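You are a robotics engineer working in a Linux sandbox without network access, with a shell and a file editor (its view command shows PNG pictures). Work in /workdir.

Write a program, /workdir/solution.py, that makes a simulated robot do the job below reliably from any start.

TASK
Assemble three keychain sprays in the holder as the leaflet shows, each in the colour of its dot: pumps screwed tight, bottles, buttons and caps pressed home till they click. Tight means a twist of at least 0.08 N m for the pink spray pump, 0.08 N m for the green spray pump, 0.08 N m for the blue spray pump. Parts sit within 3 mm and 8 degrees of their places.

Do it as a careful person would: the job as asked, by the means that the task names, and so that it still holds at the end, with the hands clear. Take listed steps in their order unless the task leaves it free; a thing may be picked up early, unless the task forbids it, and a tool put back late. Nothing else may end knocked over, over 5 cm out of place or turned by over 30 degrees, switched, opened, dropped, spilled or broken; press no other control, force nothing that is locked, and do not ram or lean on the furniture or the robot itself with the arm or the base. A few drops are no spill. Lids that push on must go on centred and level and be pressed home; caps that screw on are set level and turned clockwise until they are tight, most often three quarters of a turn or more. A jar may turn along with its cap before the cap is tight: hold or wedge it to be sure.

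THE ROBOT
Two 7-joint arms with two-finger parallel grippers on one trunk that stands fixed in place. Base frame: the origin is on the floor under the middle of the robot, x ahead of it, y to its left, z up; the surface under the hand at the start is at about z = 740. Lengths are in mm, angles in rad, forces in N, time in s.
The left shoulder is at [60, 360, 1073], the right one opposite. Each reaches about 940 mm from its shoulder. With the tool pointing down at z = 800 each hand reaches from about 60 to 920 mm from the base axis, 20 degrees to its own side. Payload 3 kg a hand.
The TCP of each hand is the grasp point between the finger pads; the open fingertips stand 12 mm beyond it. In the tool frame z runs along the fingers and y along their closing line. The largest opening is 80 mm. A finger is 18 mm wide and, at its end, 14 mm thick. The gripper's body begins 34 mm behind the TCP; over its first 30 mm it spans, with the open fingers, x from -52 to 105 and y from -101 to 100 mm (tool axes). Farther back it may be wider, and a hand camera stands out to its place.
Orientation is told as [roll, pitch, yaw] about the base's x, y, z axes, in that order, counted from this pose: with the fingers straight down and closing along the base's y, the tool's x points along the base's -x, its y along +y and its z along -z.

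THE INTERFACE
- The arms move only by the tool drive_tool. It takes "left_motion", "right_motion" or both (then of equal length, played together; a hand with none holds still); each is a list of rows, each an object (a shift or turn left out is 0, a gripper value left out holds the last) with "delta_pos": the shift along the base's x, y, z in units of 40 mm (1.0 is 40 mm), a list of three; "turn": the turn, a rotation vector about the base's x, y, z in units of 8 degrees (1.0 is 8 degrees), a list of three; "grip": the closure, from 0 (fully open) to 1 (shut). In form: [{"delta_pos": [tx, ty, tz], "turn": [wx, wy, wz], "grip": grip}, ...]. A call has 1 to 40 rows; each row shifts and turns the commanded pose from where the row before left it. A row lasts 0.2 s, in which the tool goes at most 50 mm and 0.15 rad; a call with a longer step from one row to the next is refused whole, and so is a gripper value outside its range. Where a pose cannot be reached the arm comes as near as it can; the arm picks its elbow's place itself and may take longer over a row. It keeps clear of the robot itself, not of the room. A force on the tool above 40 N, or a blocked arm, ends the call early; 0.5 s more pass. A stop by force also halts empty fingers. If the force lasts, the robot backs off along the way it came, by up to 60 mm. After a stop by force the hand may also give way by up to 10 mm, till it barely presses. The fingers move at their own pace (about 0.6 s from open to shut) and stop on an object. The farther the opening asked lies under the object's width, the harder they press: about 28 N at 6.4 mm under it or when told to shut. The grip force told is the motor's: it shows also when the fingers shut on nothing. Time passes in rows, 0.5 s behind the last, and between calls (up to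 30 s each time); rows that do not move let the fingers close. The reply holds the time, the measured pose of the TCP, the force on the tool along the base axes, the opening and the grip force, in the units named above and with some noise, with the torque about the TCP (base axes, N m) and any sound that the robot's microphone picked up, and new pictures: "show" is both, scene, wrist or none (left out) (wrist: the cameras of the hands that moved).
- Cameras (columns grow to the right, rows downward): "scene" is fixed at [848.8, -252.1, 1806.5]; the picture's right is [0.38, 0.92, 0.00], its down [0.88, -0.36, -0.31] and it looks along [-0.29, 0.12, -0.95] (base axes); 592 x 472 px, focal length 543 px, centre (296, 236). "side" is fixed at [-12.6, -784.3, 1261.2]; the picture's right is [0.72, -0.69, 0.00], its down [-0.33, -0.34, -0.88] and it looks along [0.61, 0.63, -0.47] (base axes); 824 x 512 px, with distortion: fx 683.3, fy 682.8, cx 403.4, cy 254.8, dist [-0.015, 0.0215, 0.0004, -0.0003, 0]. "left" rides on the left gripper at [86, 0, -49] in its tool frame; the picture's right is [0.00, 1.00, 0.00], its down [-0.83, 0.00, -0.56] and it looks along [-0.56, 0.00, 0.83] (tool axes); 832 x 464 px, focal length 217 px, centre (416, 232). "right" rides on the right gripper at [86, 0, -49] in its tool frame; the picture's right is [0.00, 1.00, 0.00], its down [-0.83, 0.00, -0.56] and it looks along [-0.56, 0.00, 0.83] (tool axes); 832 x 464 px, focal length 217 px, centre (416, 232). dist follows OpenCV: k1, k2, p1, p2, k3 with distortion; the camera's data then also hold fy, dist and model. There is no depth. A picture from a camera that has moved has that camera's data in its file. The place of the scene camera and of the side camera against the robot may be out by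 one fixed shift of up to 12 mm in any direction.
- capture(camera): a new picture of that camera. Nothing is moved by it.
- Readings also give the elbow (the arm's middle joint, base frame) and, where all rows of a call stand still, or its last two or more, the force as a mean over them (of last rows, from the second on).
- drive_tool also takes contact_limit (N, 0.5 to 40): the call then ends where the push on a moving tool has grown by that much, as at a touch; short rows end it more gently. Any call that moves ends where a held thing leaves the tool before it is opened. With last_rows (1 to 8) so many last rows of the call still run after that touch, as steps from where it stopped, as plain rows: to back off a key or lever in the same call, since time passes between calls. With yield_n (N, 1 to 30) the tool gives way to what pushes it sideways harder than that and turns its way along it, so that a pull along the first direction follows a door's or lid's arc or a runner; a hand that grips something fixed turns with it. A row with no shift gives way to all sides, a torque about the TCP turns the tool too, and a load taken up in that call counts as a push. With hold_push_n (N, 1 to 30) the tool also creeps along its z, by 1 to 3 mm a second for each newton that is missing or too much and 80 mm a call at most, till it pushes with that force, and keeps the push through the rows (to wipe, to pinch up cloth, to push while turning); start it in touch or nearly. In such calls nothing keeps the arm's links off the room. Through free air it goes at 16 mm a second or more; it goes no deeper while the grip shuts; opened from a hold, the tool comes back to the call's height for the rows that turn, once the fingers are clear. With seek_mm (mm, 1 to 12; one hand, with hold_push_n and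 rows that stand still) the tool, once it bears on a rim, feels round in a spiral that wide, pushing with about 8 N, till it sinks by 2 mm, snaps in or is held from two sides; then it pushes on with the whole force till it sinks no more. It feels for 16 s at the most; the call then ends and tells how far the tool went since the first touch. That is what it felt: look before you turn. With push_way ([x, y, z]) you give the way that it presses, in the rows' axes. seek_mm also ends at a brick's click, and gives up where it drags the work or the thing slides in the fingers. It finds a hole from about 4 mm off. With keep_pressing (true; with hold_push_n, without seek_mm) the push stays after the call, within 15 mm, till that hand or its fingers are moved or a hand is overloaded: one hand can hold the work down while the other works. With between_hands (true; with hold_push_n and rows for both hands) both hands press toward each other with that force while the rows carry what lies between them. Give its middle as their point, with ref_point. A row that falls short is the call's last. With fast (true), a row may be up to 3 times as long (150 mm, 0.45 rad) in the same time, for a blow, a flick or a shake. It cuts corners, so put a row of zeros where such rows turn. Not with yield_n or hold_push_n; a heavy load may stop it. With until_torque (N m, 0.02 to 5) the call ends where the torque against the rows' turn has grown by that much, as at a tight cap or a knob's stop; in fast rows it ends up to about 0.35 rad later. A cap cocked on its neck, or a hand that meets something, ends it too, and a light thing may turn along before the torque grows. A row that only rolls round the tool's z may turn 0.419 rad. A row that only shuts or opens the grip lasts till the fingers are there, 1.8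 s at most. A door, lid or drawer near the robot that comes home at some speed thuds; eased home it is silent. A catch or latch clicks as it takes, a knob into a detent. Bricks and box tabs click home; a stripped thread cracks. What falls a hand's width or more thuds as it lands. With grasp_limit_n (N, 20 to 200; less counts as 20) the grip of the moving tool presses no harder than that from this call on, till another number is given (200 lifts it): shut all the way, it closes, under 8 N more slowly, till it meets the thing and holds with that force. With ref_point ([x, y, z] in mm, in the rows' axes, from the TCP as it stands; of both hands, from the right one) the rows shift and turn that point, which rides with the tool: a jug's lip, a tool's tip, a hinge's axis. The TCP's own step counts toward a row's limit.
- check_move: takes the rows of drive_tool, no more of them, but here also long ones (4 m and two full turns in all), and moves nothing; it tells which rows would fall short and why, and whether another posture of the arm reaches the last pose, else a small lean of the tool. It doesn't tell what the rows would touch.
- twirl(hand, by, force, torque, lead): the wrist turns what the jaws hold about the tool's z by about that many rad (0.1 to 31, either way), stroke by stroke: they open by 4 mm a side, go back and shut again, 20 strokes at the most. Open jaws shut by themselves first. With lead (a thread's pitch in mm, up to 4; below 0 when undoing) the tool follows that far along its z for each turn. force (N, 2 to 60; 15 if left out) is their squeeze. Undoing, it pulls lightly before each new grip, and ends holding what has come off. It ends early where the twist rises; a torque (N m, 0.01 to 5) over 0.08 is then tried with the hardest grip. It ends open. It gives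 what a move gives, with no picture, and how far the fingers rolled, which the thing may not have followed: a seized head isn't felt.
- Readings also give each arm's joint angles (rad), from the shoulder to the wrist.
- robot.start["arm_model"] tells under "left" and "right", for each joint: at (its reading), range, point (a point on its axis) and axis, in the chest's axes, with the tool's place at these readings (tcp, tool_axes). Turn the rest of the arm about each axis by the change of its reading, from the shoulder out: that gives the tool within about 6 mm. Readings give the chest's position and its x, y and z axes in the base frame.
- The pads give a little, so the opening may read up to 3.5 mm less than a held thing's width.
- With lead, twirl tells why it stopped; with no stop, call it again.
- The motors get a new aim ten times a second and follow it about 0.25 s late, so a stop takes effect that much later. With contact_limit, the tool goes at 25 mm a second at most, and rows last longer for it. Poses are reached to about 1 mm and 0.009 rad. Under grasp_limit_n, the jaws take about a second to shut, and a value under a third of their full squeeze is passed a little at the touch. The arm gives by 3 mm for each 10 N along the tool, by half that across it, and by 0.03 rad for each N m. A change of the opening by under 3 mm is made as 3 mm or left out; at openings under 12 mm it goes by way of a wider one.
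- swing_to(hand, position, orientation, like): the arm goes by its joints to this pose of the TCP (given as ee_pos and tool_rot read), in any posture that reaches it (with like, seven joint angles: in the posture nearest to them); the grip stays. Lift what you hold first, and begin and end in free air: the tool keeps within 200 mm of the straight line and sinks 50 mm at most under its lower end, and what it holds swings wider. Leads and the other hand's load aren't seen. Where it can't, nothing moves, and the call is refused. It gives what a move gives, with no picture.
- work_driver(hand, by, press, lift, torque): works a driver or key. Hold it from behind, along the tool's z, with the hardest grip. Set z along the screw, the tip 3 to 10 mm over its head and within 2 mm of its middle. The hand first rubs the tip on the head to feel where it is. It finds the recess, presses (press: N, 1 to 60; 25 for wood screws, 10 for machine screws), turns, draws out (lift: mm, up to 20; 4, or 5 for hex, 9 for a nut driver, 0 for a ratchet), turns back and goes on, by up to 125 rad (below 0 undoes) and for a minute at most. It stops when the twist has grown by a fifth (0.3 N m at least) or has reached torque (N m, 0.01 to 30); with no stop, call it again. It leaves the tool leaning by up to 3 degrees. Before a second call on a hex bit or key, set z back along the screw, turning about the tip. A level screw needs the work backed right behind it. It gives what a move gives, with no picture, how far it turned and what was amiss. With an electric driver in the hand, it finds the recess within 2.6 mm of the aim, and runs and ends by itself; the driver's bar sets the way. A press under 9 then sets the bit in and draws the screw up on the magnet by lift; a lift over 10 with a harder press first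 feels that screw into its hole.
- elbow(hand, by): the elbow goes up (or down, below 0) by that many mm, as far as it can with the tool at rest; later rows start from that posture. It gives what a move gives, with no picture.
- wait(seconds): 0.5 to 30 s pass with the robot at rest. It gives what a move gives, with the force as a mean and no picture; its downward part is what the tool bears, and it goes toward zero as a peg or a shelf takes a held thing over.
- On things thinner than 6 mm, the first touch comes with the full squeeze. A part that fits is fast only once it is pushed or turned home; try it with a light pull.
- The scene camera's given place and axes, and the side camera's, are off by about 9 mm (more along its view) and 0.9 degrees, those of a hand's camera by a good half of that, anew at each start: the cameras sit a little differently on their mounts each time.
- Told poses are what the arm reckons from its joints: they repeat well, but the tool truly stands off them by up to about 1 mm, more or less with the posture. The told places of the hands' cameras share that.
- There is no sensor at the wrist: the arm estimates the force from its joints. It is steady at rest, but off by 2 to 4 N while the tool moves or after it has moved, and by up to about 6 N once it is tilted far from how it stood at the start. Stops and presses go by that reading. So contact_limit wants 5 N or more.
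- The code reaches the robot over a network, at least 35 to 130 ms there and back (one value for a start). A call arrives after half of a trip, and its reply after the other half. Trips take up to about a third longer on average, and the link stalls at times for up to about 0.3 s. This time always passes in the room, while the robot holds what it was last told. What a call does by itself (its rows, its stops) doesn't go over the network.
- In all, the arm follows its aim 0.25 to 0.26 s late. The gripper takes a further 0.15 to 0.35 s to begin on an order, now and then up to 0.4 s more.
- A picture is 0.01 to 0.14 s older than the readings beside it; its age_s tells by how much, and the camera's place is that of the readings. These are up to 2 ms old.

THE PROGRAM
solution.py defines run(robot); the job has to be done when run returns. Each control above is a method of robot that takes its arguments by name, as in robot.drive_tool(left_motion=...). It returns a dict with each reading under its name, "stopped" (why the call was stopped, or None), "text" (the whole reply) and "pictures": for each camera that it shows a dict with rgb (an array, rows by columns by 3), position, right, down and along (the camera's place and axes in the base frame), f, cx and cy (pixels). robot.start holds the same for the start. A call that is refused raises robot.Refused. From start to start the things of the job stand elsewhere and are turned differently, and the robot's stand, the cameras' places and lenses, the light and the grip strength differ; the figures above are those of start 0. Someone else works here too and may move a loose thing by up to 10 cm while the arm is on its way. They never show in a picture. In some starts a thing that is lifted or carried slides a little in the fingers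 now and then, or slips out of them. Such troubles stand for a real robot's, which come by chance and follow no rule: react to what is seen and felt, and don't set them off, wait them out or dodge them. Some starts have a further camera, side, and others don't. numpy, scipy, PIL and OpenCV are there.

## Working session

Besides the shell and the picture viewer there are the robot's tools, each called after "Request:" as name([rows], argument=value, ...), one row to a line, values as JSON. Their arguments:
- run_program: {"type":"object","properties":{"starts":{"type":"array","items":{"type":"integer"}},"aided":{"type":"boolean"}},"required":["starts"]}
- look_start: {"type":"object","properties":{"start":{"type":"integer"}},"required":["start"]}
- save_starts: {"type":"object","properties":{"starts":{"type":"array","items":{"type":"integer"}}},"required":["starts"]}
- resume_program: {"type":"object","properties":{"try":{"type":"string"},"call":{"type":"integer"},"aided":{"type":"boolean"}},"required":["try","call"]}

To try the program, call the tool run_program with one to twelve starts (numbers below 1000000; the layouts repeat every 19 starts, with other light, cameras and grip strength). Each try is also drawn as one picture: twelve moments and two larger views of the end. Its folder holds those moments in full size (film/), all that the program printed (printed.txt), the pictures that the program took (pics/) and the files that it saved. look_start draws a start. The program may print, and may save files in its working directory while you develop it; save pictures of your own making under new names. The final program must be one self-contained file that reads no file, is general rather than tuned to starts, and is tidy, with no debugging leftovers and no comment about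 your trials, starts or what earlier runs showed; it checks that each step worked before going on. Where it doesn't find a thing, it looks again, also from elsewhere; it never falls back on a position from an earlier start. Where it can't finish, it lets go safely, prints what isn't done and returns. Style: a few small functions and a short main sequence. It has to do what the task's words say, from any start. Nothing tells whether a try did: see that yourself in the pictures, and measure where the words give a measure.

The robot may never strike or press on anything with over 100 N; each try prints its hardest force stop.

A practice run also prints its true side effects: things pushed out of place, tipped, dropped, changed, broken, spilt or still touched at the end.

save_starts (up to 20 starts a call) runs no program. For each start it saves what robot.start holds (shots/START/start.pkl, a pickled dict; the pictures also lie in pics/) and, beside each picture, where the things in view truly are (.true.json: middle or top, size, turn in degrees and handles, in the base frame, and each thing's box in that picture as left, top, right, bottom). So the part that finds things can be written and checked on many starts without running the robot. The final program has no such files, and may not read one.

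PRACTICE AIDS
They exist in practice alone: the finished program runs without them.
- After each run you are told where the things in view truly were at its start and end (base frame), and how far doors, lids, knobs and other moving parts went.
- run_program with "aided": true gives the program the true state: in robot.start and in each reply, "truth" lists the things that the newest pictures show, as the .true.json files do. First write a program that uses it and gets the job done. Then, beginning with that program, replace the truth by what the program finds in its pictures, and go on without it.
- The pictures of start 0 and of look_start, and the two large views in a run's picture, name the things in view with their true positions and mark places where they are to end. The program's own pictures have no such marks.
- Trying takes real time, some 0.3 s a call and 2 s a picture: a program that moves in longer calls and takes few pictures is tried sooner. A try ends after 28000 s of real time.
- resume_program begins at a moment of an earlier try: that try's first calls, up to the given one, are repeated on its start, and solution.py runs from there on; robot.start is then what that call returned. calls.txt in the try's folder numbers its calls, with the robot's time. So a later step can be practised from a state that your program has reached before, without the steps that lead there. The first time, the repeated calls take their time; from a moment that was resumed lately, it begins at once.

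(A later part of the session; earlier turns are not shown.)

Request:
run_program(starts=[0,4,12,15], aided=true)

```text
start 0: the program ran to its end; ended at 19 s after 6 calls; force stops 0; side effects: none; picture: runs/008_start0/film.png
truly, at the start (base frame, mm): pink bottle bumper middle [554.0, 93.0, 759.0], turned -150.0 degrees; pink key ring collar middle [543.0, 301.0, 762.0], turned 180.0 degrees; green bottle bumper middle [605.0, 328.0, 759.0], turned -78.0 degrees; green key ring collar middle [543.0, 161.0, 762.0], turned -180.0 degrees; blue bottle bumper middle [608.0, 238.0, 759.0], turned -13.0 degrees; blue key ring collar middle [543.0, 231.0, 762.0], turned 180.0 degrees; pink mini bottle middle [465.0, 3.0, 764.0], turned -180.0 degrees; pink spray pump middle [556.0, -564.0, 751.0], turned -139.0 degrees; pink spray button middle [559.0, -159.0, 754.0], turned -73.0 degrees; pink dust cap middle [636.0, -436.0, 760.0], turned 125.0 degrees; green mini bottle middle [735.0, 175.0, 765.0], turned -11.0 degrees; green spray pump middle [758.0, -6.0, 760.0], turned -66.0 degrees; green spray button middle [716.0, -453.0, 746.0], turned 178.0 degrees; green dust cap middle [484.0, -381.0, 760.0], turned 144.0 degrees; blue mini bottle middle [682.0, 221.0, 765.0], turned 57.0 degrees; blue spray pump middle [778.0, -345.0, 760.0], turned -47.0 degrees
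truly, at the end (base frame, mm): pink bottle bumper middle [554.0, 93.0, 759.0], turned -150.0 degrees; pink key ring collar middle [543.0, 301.0, 762.0], turned 180.0 degrees; green bottle bumper middle [605.0, 328.0, 759.0], turned -78.0 degrees; green key ring collar middle [543.0, 161.0, 762.0], turned -180.0 degrees; blue bottle bumper middle [608.0, 238.0, 759.0], turned -13.0 degrees; blue key ring collar middle [543.0, 231.0, 762.0], turned 180.0 degrees; pink mini bottle middle [465.0, 3.0, 764.0], turned -180.0 degrees; pink spray pump middle [556.0, -564.0, 751.0], turned -139.0 degrees; pink spray button middle [559.0, -159.0, 754.0], turned -73.0 degrees; pink dust cap middle [636.0, -436.0, 760.0], turned 125.0 degrees; green mini bottle middle [735.0, 175.0, 765.0], turned -11.0 degrees; green spray pump middle [758.0, -6.0, 760.0], turned -66.0 degrees; green spray button middle [716.0, -453.0, 746.0], turned 178.0 degrees; green dust cap middle [484.0, -381.0, 760.0], turned 144.0 degrees; blue mini bottle middle [682.0, 221.0, 765.0], turned 57.0 degrees; blue spray pump middle [778.0, -345.0, 760.0], turned -47.0 degrees
2.6 None [-0. -0.  0.] [-0. -0. -0.] [276.9, 306.9, 1310.9] [267.9, -277.9, 1310.9]
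5.1 None [ 1. -0. -0.] [-0. -1.  1.] [258.1, 332.1, 1331.1] [349.0, -240.9, 1166.0]
8.2 None [0. 0. 0.] [ 0.  0. -2.] [140.0, 349.8, 1390.0] [240.9, -225.9, 1308.9]
12.8 None [-1.  2. -0.] [0. 1. 1.] [260.1, 202.1, 1277.0] [267.1, -348.0, 1326.1]
16.0 None [-12.  -4.  -5.] [ 6.  5. -0.] [342.9, 200.0, 1101.0] [262.0, -364.9, 1329.0]
18.7 None [ 0. -0. -0.] [ 1.  0. -1.] [285.0, 243.9, 1280.2] [142.1, -372.1, 1388.8]

start 4: the program ran to its end; ended at 16 s after 6 calls; force stops 0; side effects: none; picture: runs/008_start4/film.png
truly, at the start (base frame, mm): pink bottle bumper middle [464.0, 511.0, 758.0], turned -178.0 degrees; pink key ring collar middle [443.0, 451.0, 762.0], turned -180.0 degrees; green bottle bumper middle [630.0, 373.0, 759.0], turned -89.0 degrees; green key ring collar middle [443.0, 311.0, 762.0], turned -180.0 degrees; blue bottle bumper middle [640.0, 293.0, 759.0], turned -100.0 degrees; blue key ring collar middle [443.0, 381.0, 762.0], turned -180.0 degrees; pink mini bottle middle [358.0, 404.0, 761.0], turned -180.0 degrees; pink spray pump middle [634.0, -296.0, 760.0], turned 74.0 degrees; pink spray button middle [376.0, 31.0, 754.0], turned -47.0 degrees; pink dust cap middle [468.0, -321.0, 751.0], turned -10.0 degrees; green mini bottle middle [403.0, 498.0, 765.0], turned -39.0 degrees; green spray pump middle [428.0, -127.0, 760.0], turned 154.0 degrees; green spray button middle [639.0, -31.0, 754.0], turned 52.0 degrees; green dust cap middle [528.0, -129.0, 760.0], turned -40.0 degrees; blue mini bottle middle [617.0, 220.0, 765.0], turned -116.0 degrees; blue spray pump middle [465.0, -2.0, 764.0], turned 161.0 degrees
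truly, at the end (base frame, mm): pink bottle bumper middle [464.0, 511.0, 758.0], turned -178.0 degrees; pink key ring collar middle [443.0, 451.0, 762.0], turned -180.0 degrees; green bottle bumper middle [630.0, 373.0, 759.0], turned -89.0 degrees; green key ring collar middle [443.0, 311.0, 762.0], turned -180.0 degrees; blue bottle bumper middle [640.0, 293.0, 759.0], turned -100.0 degrees; blue key ring collar middle [443.0, 381.0, 762.0], turned -180.0 degrees; pink mini bottle middle [358.0, 404.0, 761.0], turned -180.0 degrees; pink spray pump middle [634.0, -296.0, 760.0], turned 74.0 degrees; pink spray button middle [376.0, 31.0, 754.0], turned -47.0 degrees; pink dust cap middle [468.0, -321.0, 751.0], turned -10.0 degrees; green mini bottle middle [403.0, 498.0, 765.0], turned -39.0 degrees; green spray pump middle [428.0, -127.0, 760.0], turned 154.0 degrees; green spray button middle [639.0, -31.0, 754.0], turned 52.0 degrees; green dust cap middle [528.0, -129.0, 760.0], turned -40.0 degrees; blue mini bottle middle [617.0, 220.0, 765.0], turned -116.0 degrees; blue spray pump middle [465.0, -2.0, 764.0], turned 161.0 degrees
2.7 None [ 0. -0.  0.] [ 0. -1.  0.] [188.9, 354.9, 1372.9] [249.1, -228.0, 1303.9]
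5.1 None [-0. -1. -1.] [-0.  0.  1.] [182.0, 374.1, 1375.9] [312.2, -190.8, 1194.0]
7.5 None [ 0.  0. -0.] [-1.  0.  0.] [49.9, 374.9, 1399.0] [211.9, -178.9, 1298.0]
11.4 None [-0. -0.  1.] [ 0. -0.  0.] [194.0, 295.0, 1363.0] [206.0, -315.0, 1362.0]
13.8 None [-0.  0.  0.] [1. 0. 0.] [289.0, 310.9, 1301.0] [180.9, -340.0, 1376.0]
16.3 None [-1. -0. -1.] [ 0.  0. -1.] [202.0, 322.9, 1365.2] [51.9, -365.1, 1399.0]

start 12: the program ran to its end; ended at 20 s after 6 calls; force stops 0; side effects: none; picture: runs/008_start12/film.png
truly, at the start (base frame, mm): pink bottle bumper middle [547.0, 420.0, 756.0], turned 95.0 degrees; pink key ring collar middle [543.0, 351.0, 762.0], turned -180.0 degrees; green bottle bumper middle [552.0, 120.0, 759.0], turned -33.0 degrees; green key ring collar middle [543.0, 211.0, 762.0], turned -180.0 degrees; blue bottle bumper middle [719.0, -14.0, 759.0], turned 79.0 degrees; blue key ring collar middle [543.0, 281.0, 762.0], turned -180.0 degrees; pink mini bottle middle [710.0, 276.0, 765.0], turned -49.0 degrees; pink spray pump middle [652.0, -419.0, 751.0], turned -92.0 degrees; pink spray button middle [451.0, -375.0, 746.0], turned -138.0 degrees; pink dust cap middle [485.0, 84.0, 760.0], turned -44.0 degrees; green mini bottle middle [620.0, 366.0, 765.0], turned -51.0 degrees; green spray pump middle [560.0, 37.0, 760.0], turned 138.0 degrees; green spray button middle [665.0, -160.0, 754.0], turned -126.0 degrees; green dust cap middle [567.0, -235.0, 760.0], turned -84.0 degrees; blue mini bottle middle [774.0, 382.0, 763.0], turned 0.0 degrees; blue spray pump middle [600.0, -150.0, 760.0], turned 102.0 degrees
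truly, at the end (base frame, mm): pink bottle bumper middle [547.0, 420.0, 756.0], turned 95.0 degrees; pink key ring collar middle [543.0, 351.0, 762.0], turned -180.0 degrees; green bottle bumper middle [552.0, 120.0, 759.0], turned -33.0 degrees; green key ring collar middle [543.0, 211.0, 762.0], turned -180.0 degrees; blue bottle bumper middle [719.0, -14.0, 759.0], turned 79.0 degrees; blue key ring collar middle [543.0, 281.0, 762.0], turned -180.0 degrees; pink mini bottle middle [710.0, 276.0, 765.0], turned -49.0 degrees; pink spray pump middle [652.0, -419.0, 751.0], turned -92.0 degrees; pink spray button middle [451.0, -375.0, 746.0], turned -138.0 degrees; pink dust cap middle [485.0, 84.0, 760.0], turned -44.0 degrees; green mini bottle middle [620.0, 366.0, 765.0], turned -51.0 degrees; green spray pump middle [560.0, 37.0, 760.0], turned 138.0 degrees; green spray button middle [665.0, -160.0, 754.0], turned -126.0 degrees; green dust cap middle [567.0, -235.0, 760.0], turned -84.0 degrees; blue mini bottle middle [774.0, 382.0, 763.0], turned 0.0 degrees; blue spray pump middle [600.0, -150.0, 760.0], turned 102.0 degrees
3.4 None [-0.  0.  0.] [ 1. -2.  0.] [273.0, 330.1, 1318.9] [277.9, -261.2, 1296.2]
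6.0 None [ 0.  1. -1.] [-7. -2. -3.] [256.9, 351.0, 1333.0] [349.9, -212.2, 1102.1]
8.6 None [ 1. -0.  0.] [1. 0. 1.] [137.1, 357.9, 1390.0] [255.1, -216.0, 1292.0]
13.2 None [ 0.  1. -0.] [ 0.  2. -1.] [257.8, 230.0, 1297.1] [270.2, -344.8, 1321.9]
16.5 None [-2.  0. -1.] [ 0. -2. -1.] [354.0, 221.0, 1106.9] [257.0, -364.9, 1333.0]
19.7 None [-1. -1. -0.] [-0.  1. -0.] [284.1, 280.0, 1296.1] [136.0, -364.0, 1391.1]

start 15: the program ran to its end; ended at 20 s after 6 calls; force stops 0; side effects: none; picture: runs/008_start15/film.png
truly, at the start (base frame, mm): pink bottle bumper middle [526.0, 37.0, 759.0], turned 111.0 degrees; pink key ring collar middle [593.0, 351.0, 762.0], turned -180.0 degrees; green bottle bumper middle [558.0, 140.0, 759.0], turned -104.0 degrees; green key ring collar middle [593.0, 211.0, 762.0], turned -180.0 degrees; blue bottle bumper middle [559.0, -29.0, 759.0], turned -36.0 degrees; blue key ring collar middle [593.0, 281.0, 762.0], turned -180.0 degrees; pink mini bottle middle [604.0, 72.0, 765.0], turned 110.0 degrees; pink spray pump middle [826.0, -96.0, 751.0], turned -6.0 degrees; pink spray button middle [587.0, 27.0, 754.0], turned -136.0 degrees; pink dust cap middle [757.0, -134.0, 760.0], turned 166.0 degrees; green mini bottle middle [681.0, 296.0, 765.0], turned 25.0 degrees; green spray pump middle [744.0, -399.0, 760.0], turned -158.0 degrees; green spray button middle [543.0, -350.0, 754.0], turned -42.0 degrees; green dust cap middle [503.0, -101.0, 751.0], turned -90.0 degrees; blue mini bottle middle [849.0, 264.0, 757.0], turned 17.0 degrees; blue spray pump middle [620.0, -313.0, 760.0], turned 123.0 degrees
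truly, at the end (base frame, mm): pink bottle bumper middle [526.0, 37.0, 759.0], turned 111.0 degrees; pink key ring collar middle [593.0, 351.0, 762.0], turned -180.0 degrees; green bottle bumper middle [558.0, 140.0, 759.0], turned -104.0 degrees; green key ring collar middle [593.0, 211.0, 762.0], turned -180.0 degrees; blue bottle bumper middle [559.0, -29.0, 759.0], turned -36.0 degrees; blue key ring collar middle [593.0, 281.0, 762.0], turned -180.0 degrees; pink mini bottle middle [604.0, 72.0, 765.0], turned 110.0 degrees; pink spray pump middle [826.0, -96.0, 751.0], turned -6.0 degrees; pink spray button middle [587.0, 27.0, 754.0], turned -136.0 degrees; pink dust cap middle [757.0, -134.0, 760.0], turned 166.0 degrees; green mini bottle middle [681.0, 296.0, 765.0], turned 25.0 degrees; green spray pump middle [744.0, -399.0, 760.0], turned -158.0 degrees; green spray button middle [543.0, -350.0, 754.0], turned -42.0 degrees; green dust cap middle [503.0, -101.0, 751.0], turned -90.0 degrees; blue mini bottle middle [849.0, 264.0, 757.0], turned 17.0 degrees; blue spray pump middle [620.0, -313.0, 760.0], turned 123.0 degrees
3.4 None [-0. -1. -0.] [ 0. -1.  1.] [311.0, 332.0, 1280.0] [303.1, -255.9, 1264.0]
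6.2 None [ 21. -19.   0.] [-27.  -9. -14.] [306.1, 345.0, 1287.0] [347.0, -205.0, 1090.0]
9.2 None [-1. -0. -0.] [-0.  1.  0.] [177.0, 357.8, 1378.1] [272.2, -196.9, 1261.1]
13.8 None [ 0. -0.  1.] [-0.  2.  0.] [282.8, 221.9, 1268.1] [305.0, -334.9, 1287.0]
16.7 None [-21.  -6.  -9.] [14. 11.  1.] [354.2, 221.3, 1101.8] [303.0, -349.9, 1291.9]
19.5 None [-1. -2. -0.] [-1.  1.  0.] [310.9, 276.0, 1264.0] [178.1, -360.9, 1378.1]
```

```bash
cd /workdir; ls -la --time-style=full-iso runs/*/log.pkl runs/*/solution.py | tail -8; cat runs/008*/printed.txt; df -h /workdir | tail -1
```

```text
-rw-r--r-- 1 agent agent 13930097 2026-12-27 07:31:03.578158250 +0000 runs/008_start0/log.pkl
-rw-r--r-- 1 agent agent     7070 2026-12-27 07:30:35.435725464 +0000 runs/008_start0/solution.py
-rw-r--r-- 1 agent agent 13930078 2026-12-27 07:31:06.178158133 +0000 runs/008_start12/log.pkl
-rw-r--r-- 1 agent agent     7070 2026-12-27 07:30:35.791777949 +0000 runs/008_start12/solution.py
-rw-r--r-- 1 agent agent 13930772 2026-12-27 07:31:05.106158181 +0000 runs/008_start15/log.pkl
-rw-r--r-- 1 agent agent     7070 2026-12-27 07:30:36.118636743 +0000 runs/008_start15/solution.py
-rw-r--r-- 1 agent agent 13930337 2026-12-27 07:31:03.434158256 +0000 runs/008_start4/log.pkl
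-rw-r--r-- 1 agent agent     7070 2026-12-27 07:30:36.415578193 +0000 runs/008_start4/solution.py
2.6 None [-0. -0.  0.] [-0. -0. -0.] [276.9, 306.9, 1310.9] [267.9, -277.9, 1310.9]
5.1 None [ 1. -0. -0.] [-0. -1.  1.] [258.1, 332.1, 1331.1] [349.0, -240.9, 1166.0]
8.2 None [0. 0. 0.] [ 0.  0. -2.] [140.0, 349.8, 1390.0] [240.9, -225.9, 1308.9]
12.8 None [-1.  2. -0.] [0. 1. 1.] [260.1, 202.1, 1277.0] [267.1, -348.0, 1326.1]
16.0 None [-12.  -4.  -5.] [ 6.  5. -0.] [342.9, 200.0, 1101.0] [262.0, -364.9, 1329.0]
18.7 None [ 0. -0. -0.] [ 1.  0. -1.] [285.0, 243.9, 1280.2] [142.1, -372.1, 1388.8]
3.4 None [-0.  0.  0.] [ 1. -2.  0.] [273.0, 330.1, 1318.9] [277.9, -261.2, 1296.2]
6.0 None [ 0.  1. -1.] [-7. -2. -3.] [256.9, 351.0, 1333.0] [349.9, -212.2, 1102.1]
8.6 None [ 1. -0.  0.] [1. 0. 1.] [137.1, 357.9, 1390.0] [255.1, -216.0, 1292.0]
13.2 None [ 0.  1. -0.] [ 0.  2. -1.] [257.8, 230.0, 1297.1] [270.2, -344.8, 1321.9]
16.5 None [-2.  0. -1.] [ 0. -2. -1.] [354.0, 221.0, 1106.9] [257.0, -364.9, 1333.0]
19.7 None [-1. -1. -0.] [-0.  1. -0.] [284.1, 280.0, 1296.1] [136.0, -364.0, 1391.1]
3.4 None [-0. -1. -0.] [ 0. -1.  1.] [311.0, 332.0, 1280.0] [303.1, -255.9, 1264.0]
6.2 None [ 21. -19.   0.] [-27.  -9. -14.] [306.1, 345.0, 1287.0] [347.0, -205.0, 1090.0]
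9.2 None [-1. -0. -0.] [-0.  1.  0.] [177.0, 357.8, 1378.1] [272.2, -196.9, 1261.1]
13.8 None [ 0. -0.  1.] [-0.  2.  0.] [282.8, 221.9, 1268.1] [305.0, -334.9, 1287.0]
16.7 None [-21.  -6.  -9.] [14. 11.  1.] [354.2, 221.3, 1101.8] [303.0, -349.9, 1291.9]
19.5 None [-1. -2. -0.] [-1.  1.  0.] [310.9, 276.0, 1264.0] [178.1, -360.9, 1378.1]
2.7 None [ 0. -0.  0.] [ 0. -1.  0.] [188.9, 354.9, 1372.9] [249.1, -228.0, 1303.9]
5.1 None [-0. -1. -1.] [-0.  0.  1.] [182.0, 374.1, 1375.9] [312.2, -190.8, 1194.0]
7.5 None [ 0.  0. -0.] [-1.  0.  0.] [49.9, 374.9, 1399.0] [211.9, -178.9, 1298.0]
11.4 None [-0. -0.  1.] [ 0. -0.  0.] [194.0, 295.0, 1363.0] [206.0, -315.0, 1362.0]
13.8 None [-0.  0.  0.] [1. 0. 0.] [289.0, 310.9, 1301.0] [180.9, -340.0, 1376.0]
16.3 None [-1. -0. -1.] [ 0.  0. -1.] [202.0, 322.9, 1365.2] [51.9, -365.1, 1399.0]
/dev/vda        252G  1.8G   80G   3% /
```

```bash
cd /workdir && ls && cat lib0.py && cat body.py
```

```text
body.py
cal0.py
cal_s0.pkl
lib0.py
meas.py
mont.py
pics
runs
shots
show_truth.py
solution.py
start0
v
import numpy as np, pickle, time
from scipy.spatial.transform import Rotation as Rot
R0 = np.diag([-1., 1., -1.])
def rpy2R(r): return Rot.from_euler('xyz', r).as_matrix() @ R0
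def R2rpy(R): return Rot.from_matrix(R @ R0).as_euler('xyz')
def ori(roll=0, pitch=0, yaw=0): return rpy2R(np.radians([roll, pitch, yaw]))
class B:
    def __init__(s, robot):
        s.r = robot; s.last = robot.start; s.log = []
    def pose(s, h):
        return np.array(s.last[h + '_ee_pos'], float), rpy2R(s.last[h + '_tool_rot'])
    def upd(s, r, tag=''):
        s.last = {**s.last, **r}
        return r
    def rows(s, h, p, R, grip=None, step=40, turn=0.13):
        p0, Ra = s.pose(h)
        if R is None: R = Ra
        d = np.array(p, float) - p0; w = Rot.from_matrix(R @ Ra.T).as_rotvec()
        n = int(max(1, np.ceil(np.linalg.norm(d) / step), np.ceil(np.linalg.norm(w) / turn)))
        row = {'delta_pos': list(d / n / 40), 'turn': list(np.degrees(w) / n / 8)}
        if grip is not None: row['grip'] = grip
        return [dict(row) for _ in range(n)]
    def go(s, h, p, R=None, grip=None, step=40, turn=0.13, **kw):
        rows = s.rows(h, p, R, grip, step, turn)
        for i in range(0, len(rows), 40):
            r = s.upd(s.r.drive_tool(**{h + '_motion': rows[i:i + 40]}, **kw))
            if r['stopped']:
                print('STOP', r['stopped'][:110])
                if 'blocked' in r['stopped']: s.save(); raise SystemExit
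                break
        return r
    def grip(s, h, w, **kw):
        return s.upd(s.r.drive_tool(**{h + '_motion': [{'grip': 1 - w / 80}]}, **kw))
    def st(s, h, tag=''):
        l = s.last
        print(tag, h, 't', l['time_s'], l[h + '_ee_pos'], np.round(np.degrees(l[h + '_tool_rot']), 1), 'F', l[h + '_contact_force'], 'T', l[h + '_ft_torque'], 'w', l[h + '_grip_width'], l[h + '_gripper_force'],  {k: v for k, v in l.items() if 'sound' in k})
    def snap(s, h, tag=''):
        r = s.upd(s.r.capture(camera=h))
        pic = r['pictures'][h]
        s.log.append(dict(tag=tag, cam=h, pic=pic, r={k: v for k, v in r.items() if k not in ('pictures',)}))
        return pic
    def save(s, name='log.pkl'):
        pickle.dump(s.log, open(name, 'wb'))
def unit(v): v = np.array(v, float); return v / np.linalg.norm(v)
def frame(x, z):
    z = unit(z); x = unit(np.array(x) - z * np.dot(x, z)); return np.stack([x, np.cross(z, x), z], 1)
def tr(b, *names):
    for t in b.last.get('truth', []):
        if any(n in t['name'] for n in names): print('    TRUE', t['name'], t['centre'], t['yaw'], t['tilt'])
def extra(r):
    x = [l[:300] for l in r['text'].split('\n') if not l.startswith(('left', 'right', 'chest', 'time', 'stopped in'))]
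    if x: print('    >', x)
def meet(A):
    s = 1 if A == 'left' else -1
    a = unit([0, -s, 1])
    return a, frame(-a, [0, -s, -1]), frame([-1, 0, 0], -a)
def skew(v):
    return np.array([[0, -v[2], v[1]], [v[2], 0, -v[0]], [-v[1], v[0], 0]])
class Kin:
    def __init__(s, start, h):
        m = start['arm_model'][h]; C = np.array(start['chest axes']).T; c = np.array(start['chest position'])
        s.at = np.array(m['at']); s.lo, s.hi = np.array(m['range']).T
        s.pt = np.array(m['point']) @ C.T + c; s.ax = np.array([unit(a) for a in m['axis']]) @ C.T
        s.tcp = C @ m['tcp'] + c; s.R = C @ np.array(m['tool_axes']).T
        s.K = np.array([skew(a) for a in s.ax]); s.K2 = s.K @ s.K
    def fk(s, q):
        q = np.atleast_2d(q); n = len(q); d = q - s.at
        R = np.broadcast_to(np.eye(3), (n, 3, 3)); t = np.zeros((n, 3)); P = []; A = []
        for j in range(7):
            P.append(R @ s.pt[j] + t); A.append(R @ s.ax[j])
            R = R @ (np.eye(3) + np.sin(d[:, j, None, None]) * s.K[j] + (1 - np.cos(d[:, j, None, None])) * s.K2[j])
            t = P[-1] - R @ s.pt[j]
        return R @ s.tcp + t, R @ s.R, np.stack(P, 1), np.stack(A, 1)
    def ik(s, p, R, q, it=60):
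        q = np.array(np.atleast_2d(q), float)
        for _ in range(it):
            t, M, P, A = s.fk(q)
            e = np.concatenate([(p - t) / 300, Rot.from_matrix(R @ M.transpose(0, 2, 1)).as_rotvec()], 1)
            J = np.concatenate([np.cross(A, t[:, None] - P) / 300, A], 2)
            dq = (J @ np.linalg.solve(J.transpose(0, 2, 1) @ J + 1e-3 * np.eye(6), e[..., None]))[..., 0]
            dq *= np.minimum(1, 0.4 / (np.abs(dq).max(1, keepdims=True) + 1e-9))
            q = np.clip(q + dq, s.lo + 0.1, s.hi - 0.1)
        return q, np.linalg.norm(e, axis=1) < 2e-3
    def best(s, p, R, q0):
        seeds = q0 + np.random.default_rng(0).normal(size=(200, 7)) * [.5, .3, .5, .3, 1, .5, 1.5]
        q, ok = s.ik(p, R, np.clip(seeds, s.lo, s.hi)); q = q[ok]
        el = s.fk(q)[2][:, 3]
        cost = (np.square((q - (s.lo + s.hi) / 2) / (s.hi - s.lo) * 2) ** 3).sum(1) + 0.05 * np.square(q - q0).sum(1) + np.square(np.maximum(el[:, 1] - 380, 0) / 30)
        return q[np.argmin(cost)]
def swing(b, h, p, R):
    k = Kin(START0, h); q0 = np.array(b.last[h + '_joint angles'])
    q = k.best(np.array(p, float), R, q0); t0 = b.last['time_s']
    r = b.upd(b.r.swing_to(hand=h, position=list(map(float, p)), orientation=list(R2rpy(R)), like=list(q)))
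    print('SWING', h, 'dt %.1f' % (r['time_s'] - t0), 'dq %.2f' % np.abs(q - q0).max(), np.round(q, 2), 'got', np.round(r[h + '_joint angles'], 2), 'el', r[h + '_elbow'], 'err', np.round(np.array(r[h + '_ee_pos']) - p, 1)); extra(r)
    return r
def jq(b, h): print('    q', b.last[h + '_joint angles'], 'el', b.last[h + '_elbow'], 'fk err', np.round(Kin(START0, h).fk(b.last[h + '_joint angles'])[0][0] - b.last[h + '_ee_pos'], 1))
START0 = pickle.load(open('/workdir/shots/0/start.pkl', 'rb'))
def view(target, R, dist):
    return np.array(target, float) - R @ np.array([-0.56, 0, 0.828]) * dist - R @ np.array([86, 0, -49.]), R
def run(robot):
    b = B(robot)
    c = [t for t in robot.start['truth'] if t['name'] == 'blue key ring collar'][0]['centre']
    H = np.array([c[0] + 98, c[1] - 275, 760.])
    def cal(s): return [view(H + [-20, 0, 0], ori(0, 0, s * 55), 215), view(H + [0, 0, 0], ori(0, 30, 0), 250), view(H + [-20, 0, 0], ori(0, 5, -s * 70), 215)]
    def outer(s):
        y = 340 if s > 0 else -390
        return [view(H + [60, y - s * 70, 0], ori(0, 18, -s * 75), 290), view(H + [0, y, 0], ori(0, 20, 0), 290), view(H + [-50, y, 0], ori(0, 5, 0), 290)]
    for l, r in zip(outer(1) + cal(1), cal(-1)[::-1] + outer(-1)):
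        rl = b.rows('left', *l, step=48, turn=0.148); rr = b.rows('right', *r, step=48, turn=0.148); n = max(len(rl), len(rr))
        def sc(rows): return [{k: [x * len(rows) / n for x in v] for k, v in rows[0].items()}] * n
        res = b.upd(robot.drive_tool(left_motion=sc(rl), right_motion=sc(rr), show='wrist'))
        print(res['time_s'], res['stopped'], np.round(res['left_ee_pos'] - l[0]), np.round(res['right_ee_pos'] - r[0]), res['left_elbow'], res['right_elbow'])
        if res['stopped']: break
        for h in ('left', 'right'): b.log.append(dict(cam=h, pic=res['pictures'][h], r={k: v for k, v in res.items() if k != 'pictures'}))
    b.save()
```

```bash
cd /workdir && cat cal0.py mont.py meas.py show_truth.py; ls runs; ls shots/0 shots/0/pics
```

```text
import pickle,numpy as np,cv2
from scipy.optimize import least_squares
from lib0 import *
def camR(p): 
    M=np.stack([p['right'],p['down'],p['along']],1); u,_,v=np.linalg.svd(M); return u@v
def proj(p,X,c=np.zeros(7)):
    R=camR(p); t=p['position']+R@c[:3]; R=R@Rot.from_rotvec(c[3:6]).as_matrix()
    q=(np.atleast_2d(X)-t)@R
    return q[:,:2]/q[:,2:]*p['f']*(1+(c[6] if len(c)>6 else 0))+[p['cx'],p['cy']]
def blob(p,uv,col,rad):
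    im=p['rgb'].astype(float)
    u,v=np.round(uv).astype(int); r=int(rad*2.0+6)
    if u-r<0 or v-r<0 or u+r>=832 or v+r>=464: return None
    w=im[v-r:v+r+1,u-r:u+r+1]; g=np.median(w.reshape(-1,3),0); w=w/g
    R,G,Bc=w[...,0],w[...,1],w[...,2]
    s=[R-G,G-R,Bc-R][col]
    m=s>0.5*np.percentile(s,98)
    n,lab,st,ce=cv2.connectedComponentsWithStats(m.astype(np.uint8))
    k=1+np.argmin(np.linalg.norm(ce[1:]-r,axis=1)+100*(st[1:,4]<8))
    mm=cv2.dilate((lab==k).astype(np.uint8),np.ones((5,5)))>0
    top=np.median(s[lab==k]); W=np.clip((s/top-0.2)/0.6,0,1)*mm
    yy,xx=np.mgrid[:2*r+1,:2*r+1]
    return np.array([(W*xx).sum()/W.sum()+u-r,(W*yy).sum()/W.sum()+v-r]),W.sum()
if __name__=='__main__':
    L=pickle.load(open('runs/003_start0/log.pkl','rb'))
    np.set_printoptions(precision=2,suppress=True,linewidth=200)
    cals={}
    for h in ('right','left'):
        D=np.array([[603,35,765],[603,-35,765],[603,-105,765.]]); c=np.zeros(7)
        V=[l['pic'] for l in L if l['cam']==h and l['tag'] in('cal','wide')]
        for it in range(3):
            obs=[]
            for i,p in enumerate(V):
                uv=proj(p,D,c)
                for k in range(3):
                    o=blob(p,uv[k],k,5.5*217/np.linalg.norm(D[k]-p['position']))
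                    if o is not None: obs.append((i,k,o[0]))
            for nf in (7,6):
                def res(x): return np.concatenate([proj(V[i],x[nf:].reshape(3,3)[k],x[:nf])[0]-o for i,k,o in obs])
                s=least_squares(res,np.r_[c[:nf],D.ravel()],loss='soft_l1',f_scale=0.3)
                if it==2: print(h,nf,s.x[:3],np.degrees(s.x[3:6]),s.x[6:nf]*100,s.x[nf:],'rms',np.sqrt(np.mean(s.fun**2)),np.median(abs(s.fun)))
            c=np.r_[s.x[:6],0]; D=s.x[6:].reshape(3,3)
        cals[h]=c
        for i in range(len(V)): print(i,np.array([r for (j,k,o),r in zip(obs,s.fun.reshape(-1,2)) if j==i]).ravel())
    pickle.dump(cals,open('cal_s0.pkl','wb'))
import cv2,sys,numpy as np
def mont(files,out,cols=2,scale=1.0,crop=None,flip=False):
    ims=[]
    for f in files:
        im=cv2.imread(f) if isinstance(f,str) else f
        if crop: im=im[crop[1]:crop[3],crop[0]:crop[2]]
        if flip: im=im[::-1,::-1]
        im=cv2.resize(im,None,fx=scale,fy=scale,interpolation=cv2.INTER_CUBIC)
        if isinstance(f,str): cv2.putText(im,f.split('/')[-1][:-4],(4,14),0,0.5,(0,255,255),1)
        ims.append(im)
    h=max(i.shape[0] for i in ims); w=max(i.shape[1] for i in ims)
    ims=[cv2.copyMakeBorder(i,0,h-i.shape[0],0,w-i.shape[1],0) for i in ims]
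    while len(ims)%cols: ims.append(np.zeros_like(ims[0]))
    cv2.imwrite(out,np.vstack([np.hstack(ims[i:i+cols]) for i in range(0,len(ims),cols)]))
from cal0 import *
from mont import mont
cals=pickle.load(open('cal_s0.pkl','rb'))
def ortho(l,O,ex,ey,nx,ny,s,tick=10):
    p=l['pic']; O,ex,ey=map(np.array,(O,ex,ey))
    a,b=np.meshgrid(np.arange(int(nx*s))/s,np.arange(int(ny*s))/s)
    X=O+a[...,None]*ex+b[...,None]*ey
    uv=proj(p,X.reshape(-1,3),cals[l['cam']]).reshape(*a.shape,2).astype(np.float32)
    im=cv2.remap(p['rgb'][...,::-1].copy(),uv[...,0],uv[...,1],cv2.INTER_CUBIC)
    for t in range(0,int(nx),tick):
        cv2.line(im,(int(t*s),0),(int(t*s),8),(0,255,255),1)
        if t%(2*tick)==0: cv2.putText(im,'%d'%((O+t*ex)@np.abs(ex)),(int(t*s)+2,18),0,0.35,(0,255,255),1)
    for t in range(0,int(ny),tick):
        cv2.line(im,(0,int(t*s)),(8,int(t*s)),(0,255,255),1)
        if t%(2*tick)==0: cv2.putText(im,'%d'%((O+t*ey)@np.abs(ey)),(10,int(t*s)+4),0,0.35,(0,255,255),1)
    for t in range(0,int(nx),tick):
        for u in range(0,int(ny),tick): cv2.circle(im,(int(t*s),int(u*s)),1,(0,0,255),-1)
    return im
def ray(l,uv):
    p=l['pic'];c=cals[l['cam']];R=camR(p); t=p['position']+R@c[:3]; R=R@Rot.from_rotvec(c[3:6]).as_matrix()
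    d=R@np.array([(uv[0]-p['cx'])/p['f'],(uv[1]-p['cy'])/p['f'],1]); return t,d/np.linalg.norm(d)
def tri(*obs):
    A=np.zeros((3,3));b=np.zeros(3)
    for l,uv in obs:
        t,d=ray(l,uv);M=np.eye(3)-np.outer(d,d);A+=M;b+=M@t
    X=np.linalg.solve(A,b); return X.round(1),[round(float(np.linalg.norm(proj(l['pic'],X,cals[l['cam']])-uv)),1) for l,uv in obs]
def onz(l,uv,z):
    t,d=ray(l,uv); return (t+d*(z-t[2])/d[2]).round(1)
L=pickle.load(open('runs/003_start0/log.pkl','rb'))
L2=pickle.load(open('runs/002_start0/log.pkl','rb'))
import json,glob,sys,pickle
for s in range(19):
    T={}
    for f in glob.glob(f'shots/{s}/pics/*.true.json'):
        for t in json.load(open(f))['things']: T[t['name']]=t
    d=pickle.load(open(f'shots/{s}/start.pkl','rb'))
    print('start',s,len(T),d['left_ee_pos'],d['right_ee_pos'],[k for k in ('side','scene') if k in d])
    for k in ['bumper','bottle','collar','pump','button','cap']:
        print('  %-7s'%k,' | '.join('%s %4d %4d %3d y%4d t%3d'%(n[0],*t['centre'],t['yaw'],t['tilt']) for n,t in sorted(T.items()) if n.endswith(k)))
    o=[n for n in T if not any(n.endswith(k) for k in ['bumper','bottle','collar','pump','button','cap'])]
    if o: print(o)
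002_start0
003_start0
004_start0
005_start0
006_start0
007_start0
008_start0
008_start12
008_start15
008_start4
shots/0:
pics
start.pkl

shots/0/pics:
000_left.json
000_left.png
000_left.true.json
000_right.json
000_right.png
000_right.true.json
000_scene.json
000_scene.png
000_scene.true.json
000_side.json
000_side.png
000_side.true.json
```

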